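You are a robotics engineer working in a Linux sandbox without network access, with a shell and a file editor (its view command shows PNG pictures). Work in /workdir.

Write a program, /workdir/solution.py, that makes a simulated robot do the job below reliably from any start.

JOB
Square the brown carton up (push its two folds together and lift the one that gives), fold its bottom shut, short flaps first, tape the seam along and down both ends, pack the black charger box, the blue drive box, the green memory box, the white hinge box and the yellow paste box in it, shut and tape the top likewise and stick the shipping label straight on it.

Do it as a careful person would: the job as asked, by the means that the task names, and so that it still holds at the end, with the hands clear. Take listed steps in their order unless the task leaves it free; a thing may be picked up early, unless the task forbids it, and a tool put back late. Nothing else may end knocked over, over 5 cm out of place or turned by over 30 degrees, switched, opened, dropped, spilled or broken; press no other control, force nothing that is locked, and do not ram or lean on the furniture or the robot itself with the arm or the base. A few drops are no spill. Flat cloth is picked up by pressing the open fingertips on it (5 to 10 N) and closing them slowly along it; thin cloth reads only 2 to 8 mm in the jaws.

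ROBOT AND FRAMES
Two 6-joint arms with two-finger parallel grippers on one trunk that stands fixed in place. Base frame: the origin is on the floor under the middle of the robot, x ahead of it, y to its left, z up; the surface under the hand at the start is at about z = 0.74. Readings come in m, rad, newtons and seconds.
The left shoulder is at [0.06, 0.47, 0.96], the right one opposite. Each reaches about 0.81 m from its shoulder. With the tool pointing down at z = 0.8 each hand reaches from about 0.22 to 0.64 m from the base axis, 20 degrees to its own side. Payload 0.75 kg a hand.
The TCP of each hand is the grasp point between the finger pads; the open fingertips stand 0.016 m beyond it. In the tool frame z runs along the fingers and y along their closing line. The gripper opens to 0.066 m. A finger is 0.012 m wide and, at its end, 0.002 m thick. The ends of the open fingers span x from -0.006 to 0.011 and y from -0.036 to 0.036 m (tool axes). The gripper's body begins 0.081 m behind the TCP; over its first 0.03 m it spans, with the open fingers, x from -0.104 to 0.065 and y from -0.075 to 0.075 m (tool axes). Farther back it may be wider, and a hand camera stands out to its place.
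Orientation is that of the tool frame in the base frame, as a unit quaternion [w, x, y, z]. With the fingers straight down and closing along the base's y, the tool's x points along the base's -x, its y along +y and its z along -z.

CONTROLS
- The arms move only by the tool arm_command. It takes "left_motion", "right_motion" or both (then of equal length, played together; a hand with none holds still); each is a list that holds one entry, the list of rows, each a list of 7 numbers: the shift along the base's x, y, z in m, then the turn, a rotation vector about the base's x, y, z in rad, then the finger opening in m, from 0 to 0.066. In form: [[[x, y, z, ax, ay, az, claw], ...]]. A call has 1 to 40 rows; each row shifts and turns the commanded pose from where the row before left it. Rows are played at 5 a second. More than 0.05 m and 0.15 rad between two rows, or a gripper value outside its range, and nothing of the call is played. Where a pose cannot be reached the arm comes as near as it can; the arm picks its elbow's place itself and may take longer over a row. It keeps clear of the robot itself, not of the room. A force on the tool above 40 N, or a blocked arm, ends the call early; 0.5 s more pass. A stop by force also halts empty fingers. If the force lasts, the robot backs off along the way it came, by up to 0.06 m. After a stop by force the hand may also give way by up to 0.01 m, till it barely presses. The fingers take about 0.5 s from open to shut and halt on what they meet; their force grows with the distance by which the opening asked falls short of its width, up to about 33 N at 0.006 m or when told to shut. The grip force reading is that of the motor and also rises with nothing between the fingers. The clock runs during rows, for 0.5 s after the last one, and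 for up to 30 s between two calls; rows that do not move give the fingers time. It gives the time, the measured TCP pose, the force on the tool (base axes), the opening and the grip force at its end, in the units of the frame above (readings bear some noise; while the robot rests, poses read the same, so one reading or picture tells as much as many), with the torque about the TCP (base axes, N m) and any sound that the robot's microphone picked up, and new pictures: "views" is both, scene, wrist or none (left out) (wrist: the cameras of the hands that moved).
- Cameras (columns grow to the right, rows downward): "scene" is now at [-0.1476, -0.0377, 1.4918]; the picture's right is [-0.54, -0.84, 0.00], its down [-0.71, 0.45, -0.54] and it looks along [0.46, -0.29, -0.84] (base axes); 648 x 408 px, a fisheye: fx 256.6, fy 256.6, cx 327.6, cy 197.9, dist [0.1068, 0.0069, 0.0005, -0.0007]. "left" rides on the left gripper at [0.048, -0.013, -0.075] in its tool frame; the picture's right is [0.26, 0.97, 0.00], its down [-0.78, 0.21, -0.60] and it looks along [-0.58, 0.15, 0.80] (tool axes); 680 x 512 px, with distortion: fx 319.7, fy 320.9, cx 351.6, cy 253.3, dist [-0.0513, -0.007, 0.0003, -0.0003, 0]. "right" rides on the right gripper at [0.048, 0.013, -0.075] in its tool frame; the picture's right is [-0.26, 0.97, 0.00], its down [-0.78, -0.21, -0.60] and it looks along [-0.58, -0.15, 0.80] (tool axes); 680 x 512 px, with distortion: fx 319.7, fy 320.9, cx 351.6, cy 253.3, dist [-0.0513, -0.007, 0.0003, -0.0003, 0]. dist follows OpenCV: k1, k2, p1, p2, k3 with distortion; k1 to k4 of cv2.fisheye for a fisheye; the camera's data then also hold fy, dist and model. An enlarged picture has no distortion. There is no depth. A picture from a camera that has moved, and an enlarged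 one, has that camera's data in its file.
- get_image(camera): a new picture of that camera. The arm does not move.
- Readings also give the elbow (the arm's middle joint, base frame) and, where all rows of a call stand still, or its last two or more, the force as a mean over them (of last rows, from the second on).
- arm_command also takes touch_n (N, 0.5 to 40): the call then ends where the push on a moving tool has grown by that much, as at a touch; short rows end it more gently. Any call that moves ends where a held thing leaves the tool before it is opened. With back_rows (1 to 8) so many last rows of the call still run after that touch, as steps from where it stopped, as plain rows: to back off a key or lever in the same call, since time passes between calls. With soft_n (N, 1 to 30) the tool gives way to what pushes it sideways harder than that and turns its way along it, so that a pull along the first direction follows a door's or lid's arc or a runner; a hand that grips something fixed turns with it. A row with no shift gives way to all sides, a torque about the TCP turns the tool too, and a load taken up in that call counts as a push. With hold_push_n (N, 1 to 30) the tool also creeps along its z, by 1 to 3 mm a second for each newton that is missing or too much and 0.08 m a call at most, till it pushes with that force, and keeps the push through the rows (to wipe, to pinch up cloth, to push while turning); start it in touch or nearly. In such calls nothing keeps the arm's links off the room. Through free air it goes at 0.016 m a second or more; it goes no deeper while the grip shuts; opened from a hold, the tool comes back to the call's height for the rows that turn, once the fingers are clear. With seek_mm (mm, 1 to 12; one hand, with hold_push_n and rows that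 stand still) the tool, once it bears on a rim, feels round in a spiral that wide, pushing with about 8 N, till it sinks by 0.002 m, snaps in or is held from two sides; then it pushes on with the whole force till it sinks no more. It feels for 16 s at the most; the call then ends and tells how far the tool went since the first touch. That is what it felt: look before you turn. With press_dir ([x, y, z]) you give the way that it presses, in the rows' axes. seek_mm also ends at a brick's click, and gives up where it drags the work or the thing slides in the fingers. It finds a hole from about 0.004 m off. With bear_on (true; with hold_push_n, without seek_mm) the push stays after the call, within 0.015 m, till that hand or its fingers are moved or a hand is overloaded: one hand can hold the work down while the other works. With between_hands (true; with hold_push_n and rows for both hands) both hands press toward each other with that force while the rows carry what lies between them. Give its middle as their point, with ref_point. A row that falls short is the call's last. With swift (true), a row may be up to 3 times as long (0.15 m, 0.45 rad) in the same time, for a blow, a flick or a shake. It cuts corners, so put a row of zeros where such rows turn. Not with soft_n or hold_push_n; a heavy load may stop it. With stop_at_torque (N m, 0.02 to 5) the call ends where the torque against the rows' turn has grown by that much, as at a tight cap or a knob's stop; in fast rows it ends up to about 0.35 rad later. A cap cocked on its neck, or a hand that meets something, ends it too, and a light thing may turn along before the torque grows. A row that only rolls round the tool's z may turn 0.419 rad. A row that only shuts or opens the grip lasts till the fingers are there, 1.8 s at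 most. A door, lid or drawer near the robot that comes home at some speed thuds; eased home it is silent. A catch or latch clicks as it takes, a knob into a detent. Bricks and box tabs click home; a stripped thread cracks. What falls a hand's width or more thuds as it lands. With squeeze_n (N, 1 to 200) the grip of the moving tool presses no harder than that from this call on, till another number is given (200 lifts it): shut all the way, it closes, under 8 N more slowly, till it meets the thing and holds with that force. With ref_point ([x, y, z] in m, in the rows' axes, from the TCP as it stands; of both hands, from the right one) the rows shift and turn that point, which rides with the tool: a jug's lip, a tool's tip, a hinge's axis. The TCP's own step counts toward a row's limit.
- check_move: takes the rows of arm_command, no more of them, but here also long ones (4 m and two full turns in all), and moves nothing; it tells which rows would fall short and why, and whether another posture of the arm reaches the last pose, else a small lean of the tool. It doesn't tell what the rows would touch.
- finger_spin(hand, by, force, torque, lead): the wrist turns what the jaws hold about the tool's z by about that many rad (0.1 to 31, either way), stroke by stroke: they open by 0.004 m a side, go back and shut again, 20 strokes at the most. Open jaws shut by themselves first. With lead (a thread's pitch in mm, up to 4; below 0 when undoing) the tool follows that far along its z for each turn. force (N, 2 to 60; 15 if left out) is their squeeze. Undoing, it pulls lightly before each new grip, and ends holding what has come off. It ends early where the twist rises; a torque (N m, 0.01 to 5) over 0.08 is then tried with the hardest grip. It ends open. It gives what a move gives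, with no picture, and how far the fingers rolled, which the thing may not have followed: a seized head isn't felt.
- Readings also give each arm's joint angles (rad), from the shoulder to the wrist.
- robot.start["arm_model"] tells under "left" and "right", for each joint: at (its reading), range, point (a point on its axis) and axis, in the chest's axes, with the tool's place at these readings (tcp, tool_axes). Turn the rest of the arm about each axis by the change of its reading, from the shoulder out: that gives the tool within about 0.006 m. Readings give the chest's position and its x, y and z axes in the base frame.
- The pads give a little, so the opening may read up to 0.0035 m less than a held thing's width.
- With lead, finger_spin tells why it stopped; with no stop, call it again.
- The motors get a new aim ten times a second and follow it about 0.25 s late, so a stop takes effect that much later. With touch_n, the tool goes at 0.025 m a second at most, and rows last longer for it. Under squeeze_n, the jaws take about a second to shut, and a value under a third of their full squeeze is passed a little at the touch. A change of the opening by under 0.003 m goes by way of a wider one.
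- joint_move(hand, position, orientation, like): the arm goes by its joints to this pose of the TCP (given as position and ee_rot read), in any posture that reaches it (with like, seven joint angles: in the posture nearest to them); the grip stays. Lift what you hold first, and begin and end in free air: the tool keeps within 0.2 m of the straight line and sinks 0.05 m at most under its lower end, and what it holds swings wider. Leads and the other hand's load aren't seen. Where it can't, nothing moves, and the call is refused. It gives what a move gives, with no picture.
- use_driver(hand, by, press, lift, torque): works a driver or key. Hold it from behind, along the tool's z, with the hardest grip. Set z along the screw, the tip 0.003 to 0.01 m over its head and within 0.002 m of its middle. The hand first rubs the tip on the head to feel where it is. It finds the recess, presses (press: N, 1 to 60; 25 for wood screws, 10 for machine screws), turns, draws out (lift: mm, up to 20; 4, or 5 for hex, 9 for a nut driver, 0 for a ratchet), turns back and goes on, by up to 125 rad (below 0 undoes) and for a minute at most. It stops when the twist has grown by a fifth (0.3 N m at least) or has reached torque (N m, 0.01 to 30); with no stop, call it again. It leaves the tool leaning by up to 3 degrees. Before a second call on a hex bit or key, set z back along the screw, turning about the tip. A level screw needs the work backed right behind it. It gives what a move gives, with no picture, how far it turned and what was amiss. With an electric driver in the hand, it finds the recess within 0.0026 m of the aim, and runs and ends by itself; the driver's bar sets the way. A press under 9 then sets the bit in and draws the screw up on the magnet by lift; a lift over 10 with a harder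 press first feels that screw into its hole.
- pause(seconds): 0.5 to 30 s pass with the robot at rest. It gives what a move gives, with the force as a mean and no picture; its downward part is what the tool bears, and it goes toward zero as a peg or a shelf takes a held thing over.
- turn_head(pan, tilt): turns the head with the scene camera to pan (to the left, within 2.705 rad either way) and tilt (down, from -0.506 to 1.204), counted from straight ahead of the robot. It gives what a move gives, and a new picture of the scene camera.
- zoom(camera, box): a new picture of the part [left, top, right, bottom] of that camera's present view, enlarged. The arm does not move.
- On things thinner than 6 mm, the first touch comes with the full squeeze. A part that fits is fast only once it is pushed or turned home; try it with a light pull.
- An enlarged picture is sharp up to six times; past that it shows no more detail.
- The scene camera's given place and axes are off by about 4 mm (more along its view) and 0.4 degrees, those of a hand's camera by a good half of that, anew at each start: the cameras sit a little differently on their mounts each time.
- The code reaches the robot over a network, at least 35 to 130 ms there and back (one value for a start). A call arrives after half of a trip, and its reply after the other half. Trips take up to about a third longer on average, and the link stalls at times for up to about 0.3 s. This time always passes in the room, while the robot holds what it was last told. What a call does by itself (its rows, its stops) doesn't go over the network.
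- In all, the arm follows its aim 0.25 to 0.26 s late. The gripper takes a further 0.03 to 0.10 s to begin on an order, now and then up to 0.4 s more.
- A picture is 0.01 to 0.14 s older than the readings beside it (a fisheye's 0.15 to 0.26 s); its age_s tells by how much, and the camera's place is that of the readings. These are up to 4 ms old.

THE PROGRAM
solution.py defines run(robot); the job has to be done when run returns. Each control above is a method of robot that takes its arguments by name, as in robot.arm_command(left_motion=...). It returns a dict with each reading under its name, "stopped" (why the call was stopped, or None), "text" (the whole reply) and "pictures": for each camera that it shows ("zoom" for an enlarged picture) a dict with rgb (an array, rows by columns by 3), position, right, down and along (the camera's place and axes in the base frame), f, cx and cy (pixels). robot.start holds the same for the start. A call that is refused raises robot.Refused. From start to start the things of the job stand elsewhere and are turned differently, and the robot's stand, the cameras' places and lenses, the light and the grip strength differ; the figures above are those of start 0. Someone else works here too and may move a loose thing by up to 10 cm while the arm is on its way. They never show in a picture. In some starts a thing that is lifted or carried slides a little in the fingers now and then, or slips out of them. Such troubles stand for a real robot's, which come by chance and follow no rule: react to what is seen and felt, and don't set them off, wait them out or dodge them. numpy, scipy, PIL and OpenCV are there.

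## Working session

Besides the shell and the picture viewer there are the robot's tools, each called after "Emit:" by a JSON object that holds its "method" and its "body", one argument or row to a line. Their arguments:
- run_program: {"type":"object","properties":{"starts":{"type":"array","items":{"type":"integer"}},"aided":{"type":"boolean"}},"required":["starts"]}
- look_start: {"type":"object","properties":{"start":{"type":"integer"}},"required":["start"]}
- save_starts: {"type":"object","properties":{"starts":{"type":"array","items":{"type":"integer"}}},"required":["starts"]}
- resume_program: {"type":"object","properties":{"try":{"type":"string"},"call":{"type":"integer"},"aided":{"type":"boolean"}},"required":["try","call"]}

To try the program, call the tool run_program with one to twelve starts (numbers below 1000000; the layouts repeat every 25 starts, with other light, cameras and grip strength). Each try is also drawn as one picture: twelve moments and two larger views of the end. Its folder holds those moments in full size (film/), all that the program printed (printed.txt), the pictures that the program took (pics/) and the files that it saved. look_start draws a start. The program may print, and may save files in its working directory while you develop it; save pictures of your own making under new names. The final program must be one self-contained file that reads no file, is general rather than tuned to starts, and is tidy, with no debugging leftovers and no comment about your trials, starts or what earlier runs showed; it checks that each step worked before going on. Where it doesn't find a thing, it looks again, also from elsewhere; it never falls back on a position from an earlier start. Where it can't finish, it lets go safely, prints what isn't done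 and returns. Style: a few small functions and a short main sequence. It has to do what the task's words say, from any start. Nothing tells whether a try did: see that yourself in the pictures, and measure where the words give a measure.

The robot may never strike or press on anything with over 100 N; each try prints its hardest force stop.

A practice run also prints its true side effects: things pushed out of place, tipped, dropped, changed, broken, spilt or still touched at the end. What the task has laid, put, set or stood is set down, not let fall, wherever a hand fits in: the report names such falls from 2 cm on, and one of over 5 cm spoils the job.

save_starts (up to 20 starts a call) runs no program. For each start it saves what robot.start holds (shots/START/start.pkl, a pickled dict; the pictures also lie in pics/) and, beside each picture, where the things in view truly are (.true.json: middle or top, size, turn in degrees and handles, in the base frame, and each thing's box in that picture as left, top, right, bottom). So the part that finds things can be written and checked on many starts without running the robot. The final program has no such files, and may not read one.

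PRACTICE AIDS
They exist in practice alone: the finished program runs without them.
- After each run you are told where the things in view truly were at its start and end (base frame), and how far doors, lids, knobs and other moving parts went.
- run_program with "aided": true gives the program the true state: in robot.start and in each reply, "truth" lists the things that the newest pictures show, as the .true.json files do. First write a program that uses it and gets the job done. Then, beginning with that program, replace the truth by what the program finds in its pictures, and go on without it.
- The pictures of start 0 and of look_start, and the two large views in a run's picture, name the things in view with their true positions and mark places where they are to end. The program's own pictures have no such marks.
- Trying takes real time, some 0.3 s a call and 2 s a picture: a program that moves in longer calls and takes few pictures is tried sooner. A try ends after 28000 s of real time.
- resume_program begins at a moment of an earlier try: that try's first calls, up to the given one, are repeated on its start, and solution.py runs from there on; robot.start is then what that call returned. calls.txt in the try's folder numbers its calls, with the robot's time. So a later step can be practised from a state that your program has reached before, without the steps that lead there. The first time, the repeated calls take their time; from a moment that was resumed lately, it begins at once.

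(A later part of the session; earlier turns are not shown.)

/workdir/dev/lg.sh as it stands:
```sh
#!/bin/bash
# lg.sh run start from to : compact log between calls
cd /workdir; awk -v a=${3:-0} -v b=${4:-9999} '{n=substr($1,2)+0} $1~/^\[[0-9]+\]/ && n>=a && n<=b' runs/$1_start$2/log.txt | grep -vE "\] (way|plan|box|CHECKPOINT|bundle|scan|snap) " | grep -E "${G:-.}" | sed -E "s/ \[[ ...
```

View /workdir/tmp/a.png

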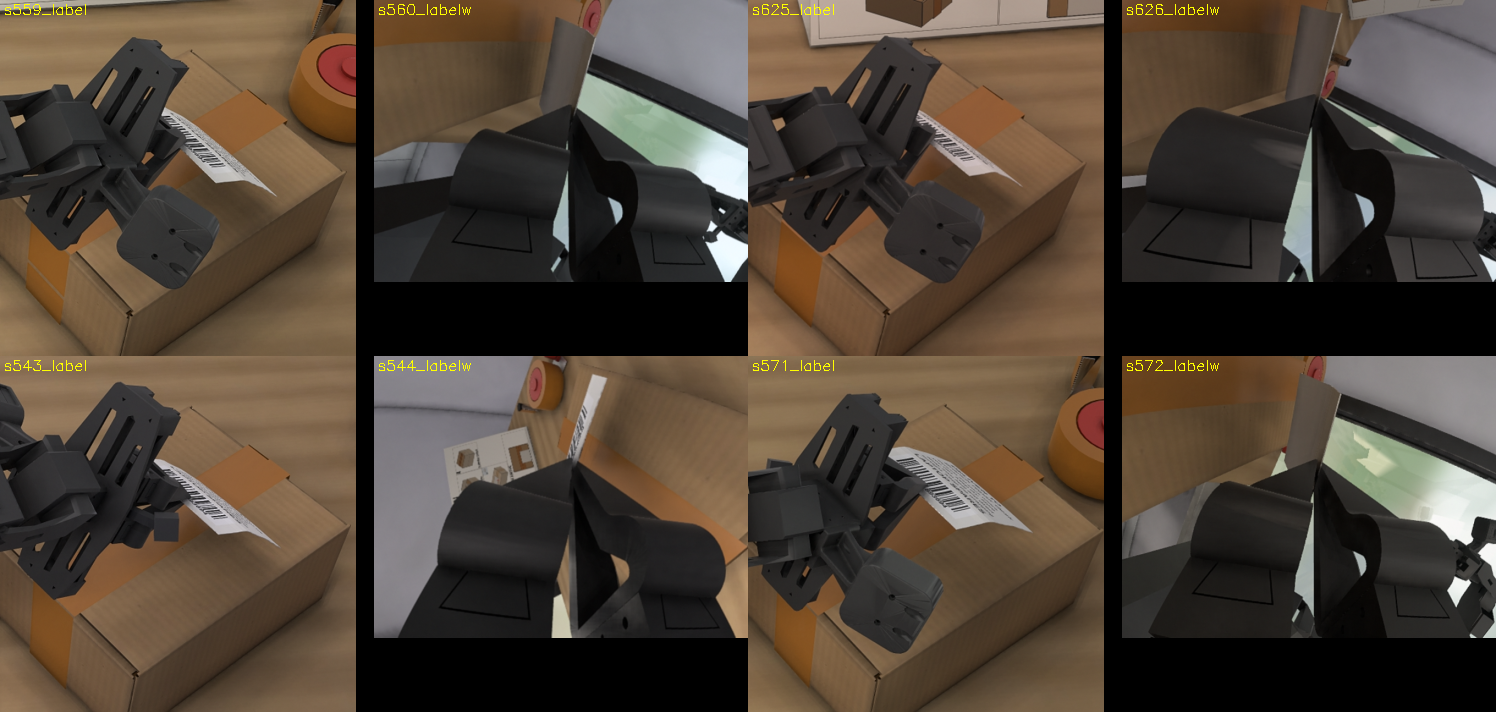

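```bash
cd /workdir; G='.' W=190 dev/lg.sh 077 75 150 200; cat src/70_tape.py
```

```text
[150] t307 L p[.432 -.082 .992] e[2 1 1] F[-6 6 -1] w.1 
[151] t311 L p[.431 -.081 .943] e[1 2 -4] F[3 -3 20] w.1 
[152] t312 L p[.431 -.081 .942] e[1 2 -4] F[3 -2 21] w.1 R p[.482 -.271 1.161] e[-1 -1 -1] F[5 2 -1] w19.0 
[152] ROLL want [3. -48. 23.] got [1. -49. 22.] w19.0 T.09 
[154] SEE carton lh .13 .44 moved 4 -1 0 .7 err 0 0 0 .3 lean .0 {lbf: 90.7, lw: 88.1, bbf: 90.3, bw: 91.9, fbf: 90.2, ltf: -.0, btf: 1.1}
[155] SEE held h .13 .37 moved -6 7 2 3.2 err -0 -0 2 1.7
[156] t314 L p[.431 -.081 .942] e[1 2 -4] F[2 -3 21] w.1 R p[.487 -.269 1.157] e[-1 0 -2] F[0 1 -1] w18.8 
[156] ROLL want [3. -49. 20.] got [2. -47. 18.] w18.8 T.20 
[157] t316 L p[.431 -.081 .942] e[1 2 -4] F[-1 -1 18] w.1 R p[.488 -.269 1.156] e[1 1 1] F[2 2 7] w18.8 heard: rip
[157] ROLL want [2. -51. 16.] got [5. -50. 17.] w18.8 T.38 rip
[158] t318 L p[.431 -.081 .942] e[2 2 -4] F[-2 2 20] w.1 R p[.462 -.233 1.158] e[1 -3 1] F[3 0 6] w18.8 heard: rip
[158] ROLL want [2. -17. 16.] got [2. -21. 17.] w18.8 T.07 rip
[159] t320 L p[.431 -.081 .942] e[2 2 -4] F[0 1 19] w.1 R p[.435 -.194 1.158] e[1 -4 1] F[-1 -3 2] w18.8 heard: rip
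[159] ROLL want [3. 17. 16.] got [1. 12. 17.] w18.8 T-.04 rip
[160] t322 L p[.431 -.081 .942] e[2 2 -4] F[-1 0 19] w.1 R p[.409 -.154 1.157] e[1 -4 1] F[-1 -4 2] w18.8 heard: rip
[160] ROLL want [3. 51. 16.] got [2. 46. 18.] w18.8 T-.18 rip
[161] t324 L p[.431 -.081 .942] e[2 2 -4] F[-1 1 20] w.1 R p[.382 -.114 1.156] e[1 -3 1] F[-1 -4 3] w18.8 heard: rip
[161] ROLL want [3. 85. 16.] got [3. 82. 17.] w18.8 T-.20 rip
[162] t326 L p[.431 -.081 .942] e[1 2 -4] F[-2 2 19] w.1 R p[.356 -.074 1.153] e[1 -4 1] F[1 -4 1] w18.8 heard: rip
[162] ROLL want [4. 119. 16.] got [3. 114. 17.] w18.8 T-.35 rip
[163] t332 L p[.431 -.081 .942] e[1 2 -4] F[0 0 20] w.1 R p[.257 .072 1.018] e[-2 -1 -2] F[1 -9 -4] w18.8 
[163] ROLL want [2. 144. 10.] got [-. 144. 7.] w18.8 T.48 
[164] t333 L p[.431 -.081 .942] e[1 2 -4] F[-2 0 20] w.1 R p[.257 .071 1.001] e[-3 -1 -2] F[0 1 -3] w18.8 
[164] ROLL want [2. 141. -7.] got [-2. 142. -8.] w18.8 T.37 
[166] SEE carton lh .09 .39 moved -2 0 0 .7 err -2 0 0 1.0 lean .0 {lbf: 90.7, lw: 88.1, bbf: 90.3, bw: 91.9, fbf: 90.2, ltf: -.0, btf: 1.1}
[167] SEE held h .22 .51 moved -4 0 -12 4.7 err -0 -1 1 .8
[168] t335 L p[.431 -.081 .942] e[1 2 -4] F[-2 0 20] w.1 R p[.258 .071 1.003] e[-2 -1 -1] F[0 9 -5] w18.8 
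[168] ROLL want [2. 137. -6.] got [. 138. -9.] w18.8 T.48 
[169] t337 L p[.433 -.081 .943] e[3 3 -3] F[2 -4 19] w.1 R p[.27 .064 1.003] e[9 -5 0] F[-1 12 -7] w18.9 heard: rip
[169] ROLL want [1. 132. -1.] got [2. 123. -2.] w18.9 T.69 rip
[170] t339 L p[.434 -.08 .943] e[4 3 -4] F[2 -4 19] w.1 R p[.272 .06 .966] e[7 -5 -1] F[-3 4 -2] w18.9 
[170] ROLL want [. 127. -36.] got [. 119. -36.] w18.9 T.47 
[171] t340 L p[.434 -.08 .942] e[4 3 -4] F[2 -2 20] w.1 R p[.254 .075 .965] e[-4 0 -2] F[0 -9 -3] w18.9 
[171] ROLL want [2. 141. -42.] got [-1. 142. -43.] w18.9 T.42 
[173] SEE carton lh .10 .38 moved 30 -2 0 11.1 err -2 -2 0 1.3 lean .0 {lbf: 90.7, lw: 88.1, bbf: 90.3, bw: 91.9, fbf: 90.2, ltf: -.0, btf: 1.2}
[174] SEE held h .25 .55 moved -5 -3 -3 2.1 err 2 -2 1 .8
[175] t343 L p[.434 -.081 .942] e[4 3 -4] F[2 -1 19] w.1 R p[.234 .033 .967] e[-1 -2 -1] F[0 7 -6] w18.9 
[175] ROLL want [2. 137. -42.] got [-2. 137. -43.] w18.9 T.35 
[176] t344 L p[.434 -.08 .943] e[4 3 -4] F[-1 2 18] w.1 R p[.242 .028 .968] e[5 -4 0] F[-4 8 -7] w18.9 
[176] ROLL want [1. 132. -36.] got [-2. 126. -38.] w18.9 T.72 
[177] t345 L p[.434 -.08 .943] e[4 3 -4] F[2 0 19] w.1 R p[.25 .022 .967] e[9 -7 -2] F[-3 9 -7] w18.9 heard: rip
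[177] ROLL want [. 126. -35.] got [-3. 116. -37.] w18.9 T.69 rip
[178] t351 L p[.434 -.08 .943] e[4 3 -4] F[-1 2 19] w.1 R p[.291 -.025 1.192] e[-1 -1 -2] F[-1 -6 -9] w18.9 heard: snap
[178] ROLL want [2. 181. 62.] got [1. 181. 60.] w18.9 T.28 snap
[179] t354 L p[.435 -.08 .995] e[5 3 3] F[1 1 -2] w.1 
[180] t361 R p[.441 -.068 1.304] e[0 -1 -2] F[0 0 -2] w18.8 
[181] t368 R p[.503 -.615 .952] e[-2 -3 -1] F[1 0 -2] w18.8 
[182] t374 R p[.448 -.632 .763] e[1 -1 3] F[0 0 2] w18.4 
[183] t375 R p[.445 -.632 .76 ] e[-2 -1 0] F[1 1 1] w44.5 {squeeze_n: 200}
[184] t376 R p[.446 -.633 .88 ] e[-1 -2 0] F[-1 0 -2] w44.5 
[185] t381 L p[.346 .5 1.115] e[0 2 -2] F[3 0 1] w66.1 
[186] t388 R p[.345 -.498 1.119] e[0 0 3] F[1 -1 0] w65.5 
[187] SEE tape h .31 .62 moved 9 -1 0 .6 err -1 -3 0 .1
[188] SEE carton h .11 .45 moved 39 11 0 17.9 err ? lean .0 {fbf: 90.2, lbf: 90.6, rbf: 92.5, ftf: .7}
[190] t393 L p[.277 -.071 1.033] e[-2 0 -1] F[-2 6 -2] w66.1 
[192] t398 L p[.347 .499 1.117] e[1 1 0] F[3 0 1] w66.1 
[193] t405 R p[.592 -.291 1.095] e[-2 -1 1] F[-6 -4 -4] w65.5 
[195] t413 R p[.343 -.497 1.117] e[-2 0 1] F[3 0 2] w65.5 
[195] orange [24. 23. 23. 23. 25. 25. 25. 24. 25. 26. 28. 28. nan nan 44. 46.]
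[196] STEP 5 lay it down
[197] SEE carton h .12 .45 moved 1 0 0 .3 err ? lean .0 {fbf: 90.2, lbf: 90.6, rbf: 92.5, ftf: .7}
[197] room 0
[198] SEE carton h .12 .46 moved -1 -0 0 .3 err ? lean .0 {fbf: 90.2, lbf: 90.6, rbf: 92.5, ftf: .7}
[198] room 0
[198] room 0
[198] TROUBLE the arms have no room to work
[199] SEE carton h .11 .45 moved 0 0 0 .0 err ? lean .0 {fbf: 90.2, lbf: 90.6, rbf: 92.5, ftf: .7}
[199] room 0
[200] SEE carton h .12 .46 moved 0 0 0 .2 err ? lean .0 {fbf: 90.2, lbf: 90.6, rbf: 92.5, ftf: .7}
[200] room 0
[200] room 0
[200] TROUBLE the arms have no room to work


# ---------------------------------------------------------------- taping

# The tool's pose on the lying gun's handle, and how far the gun then droops till its handle rests on the gripper.
GUN_GRASP = fingertips([-0.062, -0.015, 0.002], aim(-Z, -Y))
DROOP = 42 * DEG
GUN_HOLD = pose([-0.0625, -0.014, 0.007], turn([5.3 * DEG, -DROOP, -1 * DEG]) @ GUN_GRASP[:3, :3])
# How far the gun twists between the pads per N m that pries them.
PRYING = 5 * DEG
WALL, TOP, LIFT_OFF = BODY[1] + ROLLER_RADIUS, CARD + ROLLER_RADIUS, 0.007
# A stroke of the roller in the lid's frame: its push, its way through the air, and the stops that it rolls through.
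# A place is y, z and the gun's lean in degrees. The stops lie so close that the tape spans a stretch where it does not take.
Stroke = collections.namedtuple("Stroke", "push way stops")
UP_THE_END = Stroke(5.5 * Y, [(-0.19, -0.02, 30), (-0.16, -0.036, 38)], [(-WALL, -0.04, 38), (-WALL, -0.006, 38)])
ONTO_THE_TOP = Stroke(-9 * Z, [(-WALL - 0.003, 0.016, 36), (-0.133, 0.032, 30), (-0.106, 0.03, 12)], [(-0.106, TOP, 8), (-0.07, TOP, 4)])
ALONG = Stroke(-9 * Z, [], [(y, TOP, -8 - 130 * y) for y in np.linspace(-0.047, 0.116, 6)])
# The flatter the gun lies, the less it pries the fingers apart.
DOWN_THE_END = [Stroke(-5.5 * Y, [(0.118, TOP + 0.005, -26), (0.13, TOP + 0.005, -44), (0.145, 0.012, -56), (0.146, 0.004, lean)],
                       [(WALL, -0.013, lean), (WALL, -0.049, lean)]) for lean in (-76, -70, -65, -60)]
CUT = [(0.144, -0.05, -57), (0.148, -0.058, -46), (0.17, -0.054, -28), (0.185, 0.06, -28)]


def gun_pose(lid, y, z, lean):
    """The gun's frame with its roller over the seam, a little beyond its line as the gun slips only toward the robot."""
    return lid @ pose([0.003, y, z], turn(lean * DEG * X) @ np.c_[-Z, -Y, -X]) @ pose(-ROLLER)


def take_hold(arm, hold):
    """Note that the hand has the gun, with the tool at this pose in the gun's frame."""
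    arm.hold = hold
    arm.carry(place(inverse(hold), GUN_OUTLINE), hold[2, :3], GUN_WEIGHT, place(inverse(hold), ROLL), place(inverse(hold), ROLLER))


def plan_gun_grasp(rig):
    grasp = rig.world["tape gun"].frame @ GUN_GRASP
    run = lambda twist: [shifted(grasp, up * Z) @ level(0, 0, 0, twist * DEG) for up in (0.1, 0, 0.22)]
    return rig.plan(rig.right, run, 0.045, touch=("tape gun", "table"), twist=(0, 4, -4, 8, -8))


def take_gun(rig):
    """It is lifted with a light grip, so that it droops. It belongs where it is taken from, unless it came there by slipping out."""
    locate(rig, "tape gun")
    arm, gun, plans = rig.right, rig.world["tape gun"], approach(rig, "tape gun", [plan_gun_grasp(rig)])
    rig.play(plans, np.s_[1:2], speed=0.1, rest=2, gently=True)
    rig.grip(arm, 0, squeeze=22)
    if abs(arm.width - HANDLE_WIDTH) > 0.006:
        raise Failed("the tape gun's handle is not between the fingers")
    take_hold(arm, GUN_HOLD)
    if gun.returned and not gun.at_home:
        gun.home = gun.frame
    rig.gun, gun.returned = rig.world.pop("tape gun"), False
    rig.play(plans, np.s_[2:], speed=0.1, rest=3)
    rig.grip(arm, 0)


def plan_gun_return(rig, home):
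    """The gun's head is set on the table, which turns it level between the fingers."""
    arm, foot = rig.right, ROLLER * [1, 0, 0] + 0.01 * X
    grips = np.linspace(GUN_HOLD[:3, 3], GUN_GRASP[:3, 3] + 0.002 * Z, 7) + (arm.hold - GUN_HOLD)[:3, 3] * [1, 1, 0]

    def run(twist, aside):
        lowered = [home @ level(0, aside, 0, twist * DEG) @ pose(foot + turn(droop * Y) @ (grip - foot), GUN_GRASP[:3, :3])
                   for droop, grip in zip(np.linspace(DROOP, 0, 7), grips)]
        return [shifted(lowered[0], 0.06 * Z)] + lowered

    arm.carried, outline = arm.carried[:0], arm.carried
    with rig.supposing({"tape gun": None}):
        plan = rig.plan(arm, run, 0.022, touch=("table",), twist=(0, 5, -5, 10, -10, 15, -15), aside=(0, -0.012))
    arm.carried = outline
    return plan


def put_gun_back(rig):
    """Lay the gun where it belongs, and see that it lies there."""
    arm, gun = rig.right, rig.gun
    if not len(arm.carried):
        take_gun(rig)
    if arm.holds:
        plan = plan_gun_return(rig, gun.home)
        rig.enter(plan)
        with contextlib.suppress(Failed):
            rig.play([plan], np.s_[1:], speed=0.06, rest=2)
    lose(rig, arm, "tape gun", gun, arm.hold if arm.pose[2, 3] > TABLE + 0.05 else GUN_GRASP)
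    rig.grip(arm, 0.045)
    rig.move({arm: [shifted(arm.goal, 0.12 * Z)]})
    park(rig, *rig.arms)
    locate(rig, "tape gun")
    gun.returned = gun.at_home
    if not gun.returned:
        raise Failed("the tape gun does not lie where it belongs")


def plan_over(rig, arm, carton, run, opening, **options):
    """A plan for work on the shut carton with the gun off the table."""
    with rig.supposing({"carton": carton.but(flaps=CARD), "tape gun": None}):
        return rig.plan(arm, run, opening, touch=("carton",), **options)


def plan_roller(rig, carton, way, push=0 * Z, offset=0 * Z, **options):
    def aim_for(stop):
        gun, force = gun_pose(carton.lid @ pose(offset), *stop), carton.lid[:3, :3] @ push
        tool = gun @ rig.right.hold
        roller, roll = place(gun, [ROLLER, ROLL]) - tool[:3, 3]
        prying = (np.cross(roller, force) + np.cross(roll, GUN_WEIGHT * Z)) @ tool[:3, 2]
        return Aim(tool @ level(0, 0, 0, PRYING * prying), None, force)

    return plan_over(rig, rig.right, carton, lambda: map(aim_for, way), 0.022, beside=parked(rig.left), **options)


def places_of(*strokes):
    return [each for stroke in strokes for each in stroke.way + stroke.stops]


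def plan_hold_shut(rig, carton, beside):
    """The left hand's open fingers come down on both long flaps."""
    lid = carton.lid

    def run(tilt, along):
        at = lambda up, force: Aim(lid @ fingertips([0, along, up], slanted(tilt, -Y, X)), None, -force * Z)
        return [at(0.085, 0), at(0.05, 0), at(0.03, 6), at(0.005, 23), at(0.005, 0), at(0.06, 0)]

    return plan_over(rig, rig.left, carton, run, OPEN, beside=beside, tilt=(45, 38, 52), along=(0.06, 0.08))


def plan_hold_down(rig, carton, beside):
    """The left hand's shut fingers bear on the far flap, beside the gun's way; the nearer its middle, the less the carton turns."""
    lid = carton.lid

    def run(tilt, swing, across, along, roll):
        toward = heading((swing - 90) * DEG)
        axes = slanted(tilt, toward, np.cross(Z, toward)) @ turn(roll * DEG * Z)
        at = lambda up, force: Aim(lid @ fingertips([across, along, up], axes), None, -force * Z)
        return [at(0.05, 0), at(0.006, 0), at(0.005, 26), at(0.005, 0), at(0.05, 0)]

    search = functools.partial(plan_over, rig, rig.left, carton, run, 0.0, beside=beside, tilt=(45, 35, 55),
                               swing=(-30, -15, -45, -60, 0), roll=(0, 90, -90))
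    plan = search(across=(0.06,), along=(0.06, 0.07))
    return plan if sound([plan], 0.2) else search(across=(0.055, 0.065, 0.075), along=(0.06, 0.08, 0.1))


def plan_taping(rig, carton):
    first, second = places_of(UP_THE_END, ONTO_THE_TOP), places_of(ALONG, DOWN_THE_END[-1]) + CUT
    yield plan_roller(rig, carton, first + second)
    yield plan_hold_shut(rig, carton, plan_roller(rig, carton, first))
    yield plan_hold_down(rig, carton, plan_roller(rig, carton, second))


def plan_gun_work(rig, carton):
    """All that the arms do to take the gun, tape the carton and lay the gun back."""
    with rig.supposing({"carton": carton}):
        grasp = plan_gun_grasp(rig)
    yield grasp
    take_hold(rig.right, GUN_HOLD)
    plans = list(plan_taping(rig, carton))
    with rig.supposing({"carton": carton.but(flaps=CARD)}):
        plans.append(plan_gun_return(rig, rig.world["tape gun"].frame))
    rig.right.carry()
    yield from plans


def plan_closing(rig, carton):
    """All that the arms do to shut and tape the upper flaps."""
    return itertools.chain(plan_long_flaps(rig, carton), plan_short_flaps(rig, carton), plan_gun_work(rig, carton))


def roll(rig, carton, way, push=0 * Z, offset=0 * Z):
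    """Take the roller along a way while the left hand braces the carton against it; tell whether tape was heard to run."""
    plan = plan_roller(rig, carton, way, push, offset, onward=True)
    if plan.score < -0.1:
        raise Failed("the tape gun cannot follow the seam")
    brace = Aim(push=rig.left.push * Z - 0.7 * push[1] * carton.lid[:3, 1])
    rig.heard = ""
    rig.move({rig.right: plan.run, rig.left: [brace] * len(way)}, speed=0.035 if push.any() else 0.06, spin=0.4)
    probe(rig, carton)
    return "rip" in rig.heard


def sunk(arm, push):
    """How far the roller has gone beyond its aim, as a shift in the axes in which its push is given."""
    return unit(push) * np.clip(place(arm.pose - arm.goal, arm.contact) @ unit(arm.push), 0, 0.005)


def land(rig, carton, stroke, stop):
    """Set the roller on at a stop, harder and deeper and then to either side, till the tape takes.

    Gives the push and the offset with which to roll on."""
    clear = -LIFT_OFF * unit(stroke.push)
    for aside in np.outer((0, 0.007, -0.007), X):
        roll(rig, carton, [stop], offset=aside + clear)
        with contextlib.suppress(Failed):
            locate(rig, "carton")
        if stroke is not UP_THE_END:
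            find_hold(rig, 3.5 * DEG)
        roll(rig, carton, [stop], offset=aside + clear / 2)
        offset = aside
        for share in (1, 1.2, 1.4, 1.6):
            taken = roll(rig, carton, [stop], share * stroke.push, offset)
            offset = offset + sunk(rig.right, stroke.push)
            if taken:
                return (share + 0.1) * stroke.push, offset
            if rig.right.width > HANDLE_WIDTH + 0.003:
                break
        roll(rig, carton, [stop], offset=aside + clear)
    note("no rip at", stop)
    return 1.3 * stroke.push, 0 * Z


def lay_tape(rig, carton, stroke):
    """Roll through a stroke's stops. Land anew wherever the tape has not come along, or the gun would twist out of pried fingers."""
    if stroke.way:
        roll(rig, carton, stroke.way)
    pried = rig.right.width + 0.0009
    push, offset = land(rig, carton, stroke, stroke.stops[0])
    for last, stop in zip(stroke.stops, stroke.stops[1:]):
        if rig.right.width > pried:
            roll(rig, carton, [last], offset=-LIFT_OFF * unit(push))
        elif roll(rig, carton, [stop], push, offset):
            offset = offset + sunk(rig.right, push)
            continue
        push, offset = land(rig, carton, stroke, stop)


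def lay_strip(rig, carton):
    """Roll one strip up the right end wall, along the seam and down the left end wall, and cut it."""
    first, shut, _ = plan_taping(rig, carton)
    first, shut = approach(rig, "carton", [first, shut], close=False)
    find_hold(rig, 0.8 * DEG)
    rig.play([shut], np.s_[1:4], speed=0.05, rest=2)
    carton.flaps = CARD
    lay_tape(rig, carton, UP_THE_END)
    lay_tape(rig, carton, ONTO_THE_TOP)
    roll(rig, carton, ONTO_THE_TOP.stops[-1:], offset=0.005 * Z)
    rig.play([shut], np.s_[4:], speed=0.1)
    down = plan_hold_down(rig, carton, plan_roller(rig, carton, places_of(ALONG, DOWN_THE_END[-1]) + CUT, onward=True))
    rig.enter(down)
    rig.play([down], np.s_[1:3], speed=0.05)
    lay_tape(rig, carton, ALONG)
    has_room = lambda stroke: sound([plan_roller(rig, carton, places_of(stroke) + CUT, stroke.push, onward=True)], 0.25)
    lay_tape(rig, carton, next(filter(has_room, DOWN_THE_END), DOWN_THE_END[-1]))
    roll(rig, carton, CUT)
    rig.play([down], np.s_[3:], speed=0.1)


def seam_views(rig, carton):
    """Pictures of the top by the head, and of each end wall by a hand."""
    yield rig.survey(carton.corners)
    for arm in rig.arms:
        wall = place(carton.lid, [0, arm.side * BODY[1], -0.01])
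        square = wrap(bearing(-arm.side * carton.lid[:3, 1]) - bearing(wall - arm.shoulder)) / DEG
        plan = plan_lookout(rig, arm, wall, square + np.array([0, -20, 20, -40, 40]))
        if sound([plan]):
            yield glance(rig, plan)


def bare_places(carton, views):
    """Those places along the seam, and down to 3 cm on the end walls, that are no more orange than the card beside them."""
    places = np.array([[0, y, CARD] for y in np.linspace(-0.11, 0.11, 12)]
                      + [[0, side * BODY[1], -depth] for side in (-1, 1) for depth in (0.015, 0.031)])
    normals = np.where(places[:, 2:] > 0, Z, np.sign(places) * Y) @ carton.lid[:3, :3].T
    across = place(carton.lid, places[:, None] + np.outer((-0.036, -0.012, 0.012, 0.036), X))
    orange = np.full(len(places), np.nan)
    for view in views:
        _, red, yellow = np.einsum("pkt,k->tp", view.tones_at(view.pixels(across)), [-0.5, 0.5, 0.5, -0.5])
        faced = (unit(view.eye - across[:, 1]) * normals).sum(1) > 0.25
        orange = np.fmax(orange, np.where(faced, red + np.maximum(yellow, 0) / 2, np.nan))
    note("orange", np.round(orange * 100))
    return places[orange < 0.1]


def tape_seam(rig, carton):
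    make_ready(rig, carton, plan_gun_work)
    try:
        take_gun(rig)
        locate(rig, "carton")
        lay_strip(rig, carton)
    except Failed:
        carton.flaps = AJAR
        back_off(rig)
        raise
    finally:
        if "tape gun" not in rig.world:
            persist(rig, put_gun_back)
    locate(rig, "carton")
    views = list(seam_views(rig, carton))
    keep("tape", dict(carton=carton, views=[pack_view(v) for v in views]))
    if len(bare_places(carton, views)):
        raise Failed("the tape has a gap or a short end")
```

```bash
cd /workdir; cat tmp/k3.py; cat tmp/k5.py | head -40; cat src/20_robot.py
```

```text
import sys; sys.path.insert(0,'/workdir/tmp')
from d1 import *
def at(run,s,call):
    cks=sorted(int(f.split('_')[-1][:-4]) for f in glob.glob(f'/workdir/runs/{run}_start{s}/ck_*.pkl')); rig=thaw(f'/workdir/runs/{run}_start{s}/ck_{max(c for c in cks if c<=call)}.pkl')
    for f in sorted(glob.glob(f'/workdir/runs/{run}_start{s}/*_see*.pkl')):
        n=int(os.path.basename(f)[:3])
        if rig.calls<n<=call:
            d=thaw(f)
            if d['name'] in rig.world: rig.world[d['name']].frame=d['s'].frame
    for a in rig.arms: a.plan=a.joints=PARKED.copy(); a.goal=a.command=a.reading=a.true_pose(a.plan)
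    rig.spurned=[]; rig.entered=[]; rig.chance=np.random.default_rng(0)
    return rig
if __name__=='__main__':
    ims=[]
    for s,call,name in ((47,338,'white hinge box'),(46,397,'green memory box'),(48,265,'green memory box'),(36,412,'green memory box')):
        rig=at('071',s,call); b=rig.world[name]; t=time.time()
        st=next_step(rig,rig.world['carton'],name); print(s,b.middle,bearing(b.frame[:3,0])/DEG,[reach(a,b.middle).round(3) for a in rig.arms],st and st[1] and st[1].middle,tally(),time.time()-t)
        ims.append(picture(rig,str(s),S=420))
    sheet(ims)
import sys; sys.path.insert(0,'/workdir/tmp')
from k3 import *
def raw(run,s):
    f=open(f'/workdir/runs/{run}_start{s}/raw.pkl','rb'); out={}
    while True:
        try: r=pickle.load(f)
        except EOFError: return out
        out[r[0][0]]=r
if __name__=='__main__':
  for s,c in ((89,218),(89,248),(97,226),(75,206),(77,210)):
    rig=at('074',s,c); a=rig.right; r=raw('074',s)[c][1]; q=r[4]
    links,body,ends=a.outline(q,0); tool,pts,_=a.chain(q)
    print(s,c,q,'elbow',pts[2],'wrist',pts[3],'z',tool[:3,2],'x',tool[:3,0])
    print('   ',{k[:6]:v for k,v in {k:[round(float(o.distance(x).min()-m)*1000) for x,m in((links,.04),(body,0),(ends,0))] for k,o in rig.world.items()}.items() if min(v)<70})
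    up=np.linspace(pts[1],pts[2],12); print('    body to upper arm',spatial.cKDTree(up).query(body)[0].min().round(3),'to shoulder axis',np.linalg.norm((body-a.shoulder)[:,:2],axis=1).min().round(3),'lowest',body[body[:,2].argmin()],'nearest',body[body[:,0].argmin()])


# ---------------------------------------------------------------- arms and cameras

JOINTS = [0, 1, 3, 4, 5, 6]
UPPER_ARM, FOREARM, HAND = np.array([0.0595, 0, 0.3]), 0.3, 0.2
LINK_MASSES = (0.8, 0.6, 0.9)
# Spread of an arm's errors: joint offsets, sag of shoulder and elbow, its mount, two links' lengths, the camera's seat.
ARM_ERRORS = np.r_[np.array([1, 0.5, 0.5, 3, 3, 3, 0.08, 0.08, 0.25]) * DEG, 0.01, 0.003, 0.003, 0.25 * DEG, 0.25 * DEG,
                   0.0007, 0.0007, [0.0025] * 3, [0.25 * DEG] * 3]
AS_READ = 0 * ARM_ERRORS
HEAD_ERRORS = np.r_[0.003, 0.003, 0.005, [0.35 * DEG] * 3]
# How far a joint gives per N m, and how far friction holds it back, idle and per N m.
GIVE = np.array([14.5, 3.0, 2.7, 11.0, 8.0, 25.0]) / 1000
DRAG = np.array([[4.2, 2.0, 5.8, 1.8, 1.2, 4.5], [0.0, 1.5, 0.6, 0.0, 0.0, 0.0]]) / 1000
# Points on the gripper's rail, its two cameras, its motor and one finger, in the tool frame.
GRIPPER = np.vstack([lattice([-0.033, -0.077, -0.098], [0.028, 0.077, -0.078], (3, 7, 2)),
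                     lattice([0.042, -0.024, -0.094], [0.063, 0.024, -0.074], (2, 3, 2)),
                     [[x, y, z] for y in (-0.027, 0, 0.027) for x, z in
                      ((-0.108, -0.097), (-0.117, -0.119), (-0.075, -0.139), (-0.07, -0.112), (-0.042, -0.132))],
                     lattice([-0.028, -0.03, -0.19], [0.028, 0.03, -0.135], (2, 3, 3))])
FINGER = np.vstack([lattice([-w, 0, z], [w, t, z], (2, 2, 1)) for w, t, z in
                    ((0.006, 0.002, TIP), (0.011, 0.007, 0), (0.017, 0.013, -0.02), (0.022, 0.017, -0.034), (0.027, 0.021, -0.048),
                     (0.03, 0.024, -0.063))])

FINGER_SHADE = np.vstack([FINGER[:-4] + [0.004, -0.002, 0.001], FINGER[:-4] * 1.2, block([0, 0.013, -0.062], [0.032, 0.017, 0])])
GRAIN = 0.0015
TABLE_GRID = np.stack(np.meshgrid(np.arange(0.19, 0.95, GRAIN), np.arange(-0.85, 0.75, GRAIN), TABLE, indexing="ij"), -1)[:, :, 0]

Aim = collections.namedtuple("Aim", "pose opening push", defaults=(None, None, None))
Sweep = collections.namedtuple("Sweep", "score points")


class Plan(collections.namedtuple("Plan", "score arm choice run postures opening")):
    """A run of one arm; its score is 1 with ample room and below 0 if it cannot be done."""

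    @property
    def points(self):
        return np.vstack(self.arm.outline(self.postures, self.opening))


class Arm:
    """One arm's kinematics, its calibration and what it was last told."""

    def __init__(self, name, start):
        model = start["arm_model"][name]
        self.name = name
        self.side = 1 if name == "left" else -1
        self.limits = np.array(model["range"])[JOINTS].T
        self.shoulder = np.array(model["point"][1]) + start["chest position"]
        self.errors = AS_READ
        self.read(start)
        self.seat = inverse(self.reading) @ View(start["pictures"][name]).told
        self.carry()
        self.opening, self.push = OPEN, np.zeros(3)
        self.command, self.goal, self.plan, self.trend = self.reading, self.pose, self.joints, np.zeros(6)

    def read(self, reply):
        w, x, y, z = reply[self.name + "_ee_rot"]
        self.reading = pose(reply[self.name + "_position"], Rotation.from_quat([x, y, z, w]).as_matrix())
        self.joints = self.solve(self.reading, np.array(reply[self.name + "_joint angles"])[JOINTS])[0]
        self.width = reply[self.name + "_width"]
        self.force = np.array(reply[self.name + "_force"])

    def carry(self, points=np.zeros((0, 3)), up=0 * Z, weight=0.0, middle=0 * Z, contact=TIP * Z):
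        """Note what the hand holds, in the tool frame: its outline, its upper side, its weight and where it bears on the work."""
        self.carried, self.up, self.load, self.contact = points, up, (weight, middle), contact

    @property
    def holds(self):
        """Whether the fingers are held apart by a load."""
        return len(self.carried) > 0 and self.width > self.opening + 0.003

    def build(self, errors):
        """The shoulder's frame, the upper arm and the forearm's length."""
        return pose(self.shoulder + errors[9:12], turn([*errors[12:14], 0])), UPPER_ARM + errors[14] * Z, FOREARM + errors[15]

    def chain(self, joints, errors=AS_READ):
        """Tool pose, and each joint's point and axis, at these angles."""
        roll = -self.side * Z
        own_axes = np.array([roll, Y, Y, roll, Y, roll])
        turns = turn(own_axes * joints[..., None])
        mount, upper_arm, forearm = self.build(errors)
        rotation, point, points, axes = mount[:3, :3], mount[:3, 3] + 0 * joints[..., :3], [], []
        for k, link in enumerate((0 * Z, upper_arm, forearm * Z, 0 * Z, 0 * Z, HAND * Z)):
            rotation = rotation @ turns[..., k, :, :]
            points.append(point)
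            axes.append(rotation @ own_axes[k])
            point = point + rotation @ link
        return pose(point, rotation), np.stack(points, -2), np.stack(axes, -2)

    def solve(self, target, near, errors=AS_READ):
        """The joint angles for a tool pose that are nearest to the given ones, and how much reach is to spare."""
        mount, upper_arm, forearm = self.build(errors)
        target = inverse(mount) @ target
        wrist = place(target, -HAND * Z)
        reach, swing = np.linalg.norm(wrist, axis=-1), bearing(wrist)
        upper, offset = np.linalg.norm(upper_arm), np.arctan2(upper_arm[0], upper_arm[2])
        bend = np.arccos(np.clip((reach ** 2 - upper ** 2 - forearm ** 2) / (2 * upper * forearm), -1, 1))
        lean = np.arccos(wrist[..., 2] / reach) - np.arctan2(forearm * np.sin(bend), upper + forearm * np.cos(bend))
        rest = turn(-Y * (lean + bend)[..., None]) @ turn(-Z * swing[..., None]) @ target[..., :3, :3]
        joints = np.stack([-self.side * swing, lean - offset, bend + offset, -self.side * bearing(rest[..., 2]),
                           np.arccos(np.clip(rest[..., 2, 2], -1, 1)),
                           -self.side * np.arctan2(rest[..., 2, 1], -rest[..., 2, 0])], -1)
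        one, other = wrap(joints - near), wrap(flipped(joints) - near)
        return near + np.where((one ** 2 - other ** 2).sum(-1, keepdims=True) < 0, one, other), upper + forearm - reach

    def outreach(self, joints):
        """How far the wrist stands ahead of the shoulder's upright axis."""
        return (self.chain(joints * [0, 1, 1, 0, 0, 0])[1][..., 3, :] - self.shoulder)[..., 0]

    def weight(self, joints):
        """The torque of the arm's own weight on each joint."""
        tool, points, axes = self.chain(joints)
        centres = [points[..., 1:3, :].mean(-2), points[..., 2:4, :].mean(-2), place(tool, -0.11 * Z)]
        return sum(-9.81 * mass * np.cross(axes, centre[..., None, :] - points)[..., 2] * (np.arange(6) <= last)
                   for mass, centre, last in zip(LINK_MASSES, centres, (1, 2, 5)))

    def twist(self, joints, errors):
        """How far each joint truly stands from its reading."""
        sag = (self.weight(joints) - [0, 6, 3, 0, 0, 0]) * [0, errors[6], errors[7], 0, 0, 0]
        return errors[:6] + sag + joints * [0, errors[8], 0, 0, 0, 0]

    def true_pose(self, joints, errors=None):
        errors = self.errors if errors is None else errors
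        return self.chain(joints + self.twist(joints, errors), errors)[0]

    @property
    def pose(self):
        return self.true_pose(self.joints)

    def faces(self, point):
        """Whether the hand's camera is near a point and turned to it."""
        local = place(inverse(self.pose @ self.seat), point)
        return np.linalg.norm(local) < min(0.45, local[2] / np.cos(42 * DEG))

    def camera_pose(self, view, errors):
        return self.true_pose(view.joints, errors) @ view.seat @ pose(errors[16:19], turn(errors[19:]))

    def posture(self, target, near):
        """The joint readings with which the tool truly is at the target, and how much reach is to spare."""
        actual, spare = self.solve(target, near + self.errors[:6], self.errors)
        return actual - self.twist(actual - self.errors[:6], self.errors), spare

    def follow(self, runs, onward):
        """The postures along runs of poses, for each way to begin them, and each one's least margin in rad."""
        first = wrap(self.posture(runs[:, 0], self.plan)[0])
        postures, margin = [first[None] if onward else np.array([first, wrap(flipped(first))])], np.inf
        for targets in runs.swapaxes(0, 1):
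            joints, spare = self.posture(targets, postures[-1])
            inside = np.minimum(joints - self.limits[0], self.limits[1] - joints).min(-1)
            steady = 0.8 - np.abs(joints - postures[-1]).max(-1)
            bent = joints[..., 4] * np.sign(postures[0][..., 4]) - 0.1
            margin = np.minimum(margin, np.min([inside, 15 * spare - 0.05 + 0 * inside, steady, bent], axis=0))
            postures.append(joints)
        return np.stack(postures[1:], -2), margin

    def outline(self, joints, opening):
        """Points along the links, on the gripper's body, and on the fingers and their load."""
        tool, points, _ = self.chain(joints + self.errors[:6], self.errors)
        links = np.concatenate([np.linspace(points[..., 1, :], points[..., 2, :], 6, axis=-2)[..., 2:, :],
                                np.linspace(points[..., 2, :], points[..., 3, :], 9, axis=-2)[..., 1:, :]], -2)
        finger = FINGER + opening / 2 * Y
        ends = place(tool, np.vstack([finger, finger * [1, -1, 1], self.carried]))
        return links.reshape(-1, 3), place(tool, GRIPPER).reshape(-1, 3), ends.reshape(-1, 3)

    def shades(self):
        """Sets of points that span what the fingers, their load, the gripper's body and the links hide."""
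        links, body, _ = self.outline(self.joints, self.width)
        fingers = [place(self.pose, (FINGER_SHADE + self.width / 2 * Y) * [1, side, 1]) for side in (1, -1)]
        return fingers + [place(self.pose, np.vstack([self.carried, TIP * Z])), body] + [block(link, 0.035) for link in links]

    def row(self, aim):
        """The next row toward an aim, allowing for calibration, sag, friction and the wanted push."""
        joints, _ = self.posture(aim.pose, self.plan)
        self.trend = np.clip(self.trend + (joints - self.plan) / 0.002, -1, 1)
        tool, points, axes = self.chain(joints)
        torque = self.weight(joints)
        for force, point in ((-self.load[0] * Z, self.load[1]), (-aim.push, self.contact)):
            torque += (axes * np.cross(place(tool, point) - points, force)).sum(1)
        lead = self.trend * (DRAG[0] + DRAG[1] * np.abs(torque)) - GIVE * torque
        step = gap(self.command, self.chain(joints + lead)[0])
        step /= max(1, np.linalg.norm(step[:3]) / 0.049, np.linalg.norm(step[3:]) / 0.148)
        self.command, self.plan = nudged(self.command, step), joints
        self.goal, self.opening, self.push = aim
        return np.r_[step, np.clip(aim.opening, 0, OPEN)].tolist()

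    def hop(self, joints):
        """The order that sends the arm to a posture by its joints; the robot's commanded pose is then the one kept here."""
        self.command, self.plan, self.trend = self.chain(joints)[0], joints, np.zeros(6)
        self.row(Aim(self.true_pose(joints), self.opening, np.zeros(3)))
        x, y, z, w = Rotation.from_matrix(self.command[:3, :3]).as_quat()
        return dict(hand=self.name, position=self.command[:3, 3].tolist(), orientation=[w, x, y, z],
                    like=np.insert(joints, 2, 0).tolist())


def flipped(joints):
    """The other posture of the wrist that gives the same tool pose."""
    return joints * [1, 1, 1, 1, -1, 1] + [0, 0, 0, np.pi, 0, np.pi]


def as_aim(target):
    return target if isinstance(target, Aim) else Aim(target)


def densified(runs):
    """Runs of poses with so many put between that no step is long."""
    steps = gap(runs[:, :-1], runs[:, 1:])
    lengths = np.maximum(np.linalg.norm(steps[..., :3], axis=-1) / 0.04, np.linalg.norm(steps[..., 3:], axis=-1) / 0.2)
    between = [nudged(runs[:, k], steps[:, k] * share) for k, length in enumerate(lengths.max(0))
               for share in np.linspace(0, 1, int(length) + 2)[1:]]
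    return np.stack([runs[:, 0]] + between, 1)


def thinned(aims, begin):
    """Those of a path's aims that lie about a row apart."""
    kept = []
    for aim, following in zip(aims, aims[1:]):
        step = gap(kept[-1].pose if kept else begin, following.pose)
        if np.linalg.norm(step[:3]) > 0.048 or np.linalg.norm(step[3:]) > 0.144:
            kept.append(aim)
    return kept + aims[-1:]


def displaced(plan, change):
    """The plan with its run moved along with the thing that it works on."""
    return plan._replace(run=[aim._replace(pose=change @ aim.pose) for aim in plan.run])


def sound(plans, enough=0.12):
    return all(plan.score > enough for plan in plans)


def best_option(options, plans_for, patience=150):
    """The option whose worst plan is best, after that plan's score. The longer the search, the less is enough."""
    best, effort = (0, None), 0
    for option in options:
        worst = np.inf
        for plan in plans_for(option):
            worst, effort = min(worst, plan.score), effort + isinstance(plan, Plan)
            if worst <= best[0]:
                break
        best = max(best, (worst, option), key=lambda entry: entry[0])
        if best[0] > 0.3 * (1 - effort / patience):
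            break
    return best


class Rig:
    """The robot, moved and read in true coordinates, and the solids that it knows of."""

    def __init__(self, robot):
        self.robot = robot
        self.left, self.right = (Arm(name, robot.start) for name in HANDS)
        self.arms = (self.left, self.right)
        self.head_errors = np.zeros(6)
        self.balance = collections.defaultdict(float)
        self.heard, self.chance = "", np.random.default_rng(0)
        self.entered, self.spurned = [], []
        self.world = {"table": Solid(pose([0.6, 0, TABLE - 0.05]), [0.5, 1.5, 0.05]),
                      "trunk": Solid(pose([-0.1, 0, 0.6]), [0.275, 0.65, 0.24]),
                      "mast": Solid(pose([-0.25, 0, 1.2]), [0.12, 0.12, 0.5])}

    def other(self, arm):
        return self.right if arm is self.left else self.left

    def call(self, control, **arguments):
        try:
            reply = getattr(self.robot, control)(**arguments)
        except self.robot.Refused as refusal:
            raise Refused(f"the robot refused a call ({refusal})") from None
        self.heard += "".join(line for line in reply["text"].splitlines() if line.startswith("heard"))
        if "left_position" in reply:
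            for arm in self.arms:
                arm.read(reply)
        return reply

    def move(self, paths, speed=0.2, spin=0.6, rest=1, gently=False, **options):
        """Play {arm: [pose or Aim, ...]} together; gently, each stage ends at a creep."""
        tracks = {arm: [Aim(arm.goal, arm.opening, arm.push)] for arm in paths}
        for stage in zip(*paths.values()):
            begins = [track[-1] for track in tracks.values()]
            ends = [Aim(*(old if new is None else new for old, new in zip(begin, as_aim(end)))) for begin, end in zip(begins, stage)]
            gaps = [gap(begin.pose, end.pose) for begin, end in zip(begins, ends)]
            seconds = max(max(np.linalg.norm(g[:3]) / speed, np.linalg.norm(g[3:]) / spin,
                              np.linalg.norm(end.push - begin.push) / 15) for g, begin, end in zip(gaps, begins, ends))
            count = max(1, int(np.ceil(5 * seconds - 0.05)))
            shares = np.arange(1, count + 1) / count
            if gently:
                creep = 1 - np.array([0.01, 0.006, 0.0035, 0.0015, 0]) / max(0.012, *(np.linalg.norm(g[:3]) for g in gaps))
                shares = np.r_[shares[shares < creep[0]], creep]
            for track, begin, end, g in zip(tracks.values(), begins, ends, gaps):
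                track += [Aim(nudged(begin.pose, g * s), *(a + (b - a) * s for a, b in zip(begin[1:], end[1:]))) for s in shares]
        tracks = {arm: track[1:] + track[-1:] * rest for arm, track in tracks.items()}
        total = len(next(iter(tracks.values())))
        for part in np.array_split(np.arange(total), -(-total // 40)):
            motions = {arm.name + "_motion": [[arm.row(track[k]) for k in part]] for arm, track in tracks.items()}
            self.carry_out(paths, "arm_command", **motions, **options)

    def carry_out(self, arms, control, **arguments):
        """Make a move, and go on only if it has run to its end."""
        try:
            reply = self.call(control, **arguments)
            reason = reply["stopped"] or "out of reach" * ("out of reach" in reply["text"])
            if reason:
                raise (Slipped if "left the tool" in reason else Failed)(f"a move was cut short ({reason})")
        except Failed as trouble:
            for arm in arms:
                self.sync(arm)
            if not isinstance(trouble, Slipped):
                self.spurn()
            raise

    def sync(self, arm):
        """Tell the arm to stay where it is."""
        self.call("joint_move", **arm.hop(arm.joints))

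    def grip(self, arm, opening, squeeze=200):
        self.move({arm: [Aim(opening=opening)]}, rest=3 if squeeze > 40 else 7, squeeze_n=squeeze)

    @contextlib.contextmanager
    def supposing(self, changes):
        """Plan for a while as if these solids were in the world; None takes one out."""
        kept = self.world
        self.world = {name: solid for name, solid in {**kept, **changes}.items() if solid}
        try:
            yield
        finally:
            self.world = kept

    def room(self, points, ignore=()):
        """How far each point is from the nearest solid."""
        return np.min([solid.distance(points) for name, solid in self.world.items() if name not in ignore], axis=0)

    def sweep(self, points):
        """How much room the carton has where it takes up these points."""
        points = np.reshape(points, (-1, 3))
        return Sweep(self.room(points, ("table", "carton")).min() / 0.03, points)

    def clearance(self, arm, postures, opening, touch=(), beside=None):
        """How far the arm keeps from the other arm and from all solids, but for those that its fingers may touch."""
        other = self.other(arm)
        links, body, ends = arm.outline(postures, opening)
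        theirs = other.outline(*((beside.postures, beside.opening) if beside else (other.plan, other.opening)))
        gaps = [self.room(links).min() - 0.04, self.room(body).min(), self.room(ends, touch).min()]
        for points, radius in ((theirs[0], 0.045), (np.vstack(theirs[1:]), 0.008)):
            tree = spatial.cKDTree(points)
            gaps += [tree.query(mine, distance_upper_bound=0.14)[0].min() - radius - own
                     for mine, own in ((links, 0.04), (np.vstack([body, ends]), 0))]
        return min(gaps)

    def plan(self, arm, make, opening, touch=(), beside=None, onward=False, partner=None, **choices):
        """Of the runs that make gives for all choices, each listed best first, the one with the most to spare.

        Runs count less that begin like a spurned one, or between which and a partner plan the wrist must flip over."""
        ranks = list(itertools.product(*(range(len(values)) for values in choices.values())))
        picks = [{name: values[k] for (name, values), k in zip(choices.items(), rank)} for rank in ranks]
        runs = [[as_aim(target) for target in make(**pick)] for pick in picks]
        ranks, picks, runs = zip(*(each for each in zip(ranks, picks, runs) if each[2]))
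        poses = np.array([[arm.goal] * onward + [aim.pose for aim in run if aim.pose is not None] for run in runs])
        postures, margins = arm.follow(densified(poses), onward)
        first = postures[:, :, 0]
        cost = 0.05 * np.array([sum(rank) for rank in ranks]) + 0.04 * np.abs(first - arm.plan).max(-1)
        cost += sum(np.abs(first - plan.postures[0]).max(-1) < 0.12 for plan in self.spurned if plan.arm is arm)
        cost += first[..., 4] * partner.postures[0, 4] < 0 if partner else 0
        merit = lambda spare, cost: np.where(spare < 0, spare - cost / 100, np.minimum(spare, 1) / (1 + cost))
        hopes, best = merit(margins / 0.25, cost), Plan(-np.inf, *[None] * 5)
        for wrist, k in zip(*np.unravel_index(np.argsort(-hopes, axis=None), hopes.shape)):
            if hopes[wrist, k] <= best.score or hopes[wrist, k] < 0 and best.arm:
                break
            spare = min(margins[wrist, k] / 0.25, self.clearance(arm, postures[wrist, k], opening, touch, beside) / 0.025)
            if merit(spare, cost[wrist, k]) > best.score:
                best = Plan(float(merit(spare, cost[wrist, k])), arm, picks[k], runs[k], postures[wrist, k], opening)
        note("plan", make.__qualname__, arm.name, best.score, best.choice)
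        return best

    def spurn(self):
        """Note that the plans last entered have not worked."""
        self.spurned += self.entered

    def find_way(self, arm, goal, opening, direct=True):
        """Postures that lead to the goal clear of everything, by way of one or two others if need be, and overturn no load."""
        chance, best = self.chance, (-np.inf, None)
        clear = lambda postures: min(self.clearance(arm, np.array(postures), max(opening, arm.opening)),
                                     arm.outreach(np.array(postures)).min() - 0.06)
        upright = lambda postures: (arm.true_pose(np.array(postures))[:, 2, :3] @ arm.up).min()
        wanted, lowest = min(0.025, clear([arm.plan, goal]) - 0.003), min(0.65, upright([arm.plan, goal])) - 0.15
        for trial in range(0 if direct else 30, 400):
            shares = np.sort(chance.random(0 if trial == 0 else 1 + trial % 2))
            spread = min(1, 0.15 + trial / 100) * np.array([0.5, 0.4, 0.4, 0.6, 0.5, 0.5])
            stops = [np.clip(arm.plan + (goal - arm.plan) * share + spread * (chance.normal(size=6) - [0, 1, 0, 0, 0, 0]),
                             arm.limits[0] + [0.1, 0.1, 0.6, 0.1, 0.1, 0.1], arm.limits[1] - 0.1) for share in shares]
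            if stops and (upright(stops) < lowest or clear(stops) < 0.03):
                continue
            way = np.vstack([np.linspace(a, b, 2 + int(np.abs(b - a).max() / 0.08))[1:]
                             for a, b in zip([arm.plan] + stops, stops + [goal])])
            best = max(best, (clear(way) - 0.05 * max(0, lowest - upright(way)), way), key=lambda entry: entry[0])
            if best[0] >= wanted:
                break
        note("way", arm.name, trial, best[0], wanted)
        if best[0] < wanted - 0.015:
            raise Failed(f"the {arm.name} arm finds no clear way")
        return best[1]

    def travel(self, arm, goal, opening):
        """Bring the arm through free air to a posture, by another way if the robot will not take the first."""
        for direct in (True, False, False):
            with contextlib.suppress(Refused):
                return self.take_way(arm, self.find_way(arm, goal, opening, direct), opening)
        raise Failed(f"the {arm.name} arm is refused every way")

    def take_way(self, arm, way, opening):
        """Rows of poses cannot take the arm through a straight wrist."""
        straight = np.abs(way[:, 4]) < 0.2
        straight[1:] |= straight[:-1]
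        straight[0] = False
        for part in np.split(np.arange(len(way)), np.flatnonzero(np.diff(straight)) + 1):
            if straight[part[0]]:
                for joints in way[part[::-6][::-1]]:
                    self.carry_out([arm], "joint_move", **arm.hop(joints))
            else:
                aims = [Aim(target, opening) for target in arm.true_pose(way[part])]
                self.move({arm: thinned(aims, arm.goal)}, speed=0.24, spin=0.72, rest=2)

    def enter(self, *plans):
        """Bring the arms to where their plans begin."""
        self.entered = plans
        for plan in plans:
            if plan.score < 0:
                raise Failed(f"the {plan.arm.name} arm cannot get at its work")
        for plan in plans:
            opening = plan.arm.opening if len(plan.arm.carried) else plan.opening
            if np.abs(plan.postures[0] - plan.arm.plan).max() > 0.002 or opening != plan.arm.opening:
                self.travel(plan.arm, plan.postures[0], opening)

    def play(self, plans, part, **options):
        """Play a slice of the plans' runs together."""
        self.move({plan.arm: plan.run[part] for plan in plans}, **options)

    def look(self, arm):
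        """A picture of a hand's camera, at its true pose."""
        view = View(self.call("get_image", camera=arm.name)["pictures"][arm.name])
        view.arm, view.joints, view.seat = arm, arm.joints, inverse(arm.reading) @ view.told
        view.pose, view.balance = arm.camera_pose(view, arm.errors), self.balance[arm.name]
        view.blind = arm.shades()[:3] + [points for points in self.other(arm).shades() if view.shows(points, -300).all()]
        return view

    def turn_head(self, pan, tilt):
        self.overview = View(self.call("turn_head", pan=pan, tilt=tilt)["pictures"]["scene"])
        return self.overview

    def survey(self, points):
        """An enlarged picture of the head's camera that holds these points, at its true pose."""
        pixels = self.overview.pixels(points).reshape(-1, 2)
        middle, half = (pixels.max(0) + pixels.min(0)) / 2, np.ptp(pixels, axis=0).max() / 2
        size = np.array(self.overview.rgb.shape[1::-1])
        box = np.r_[np.maximum(middle - half, 0), np.minimum(middle + half, size)]
        view = View(self.call("zoom", camera="scene", box=[int(v) for v in box])["pictures"]["zoom"])
        view.arm = None
        view.pose, view.balance = view.told @ pose(self.head_errors[:3], turn(self.head_errors[3:])), self.balance["head"]
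        view.blind = [block([0.14, 0, 0.82], [0.034, 0.61, 0.016])] + self.left.shades() + self.right.shades()
        return view

    def panorama(self):
        """The whole table as the head would see it if it looked straight down."""
        tiles = [self.survey(block([x, y, TABLE], [0.19, 0.21, 0])) for x in (0.76, 0.4) for y in (-0.65, 0.55, -0.25, 0.15)]
        eye, focal = tiles[0].eye, (tiles[0].eye[2] - TABLE) / GRAIN
        view = View(dict(rgb=np.zeros(TABLE_GRID.shape, np.uint8), f=focal, position=eye, right=Y, down=X, along=-Z,
                         **dict(zip(("cy", "cx"), (eye - TABLE_GRID[0, 0]) / GRAIN))))
        for tile in tiles:
            shown = tile.shows(TABLE_GRID)
            view.rgb[shown] = tile.sample(TABLE_GRID)[shown]
        view.arm, view.balance, view.blind = None, tile.balance, tile.blind
        return view
```

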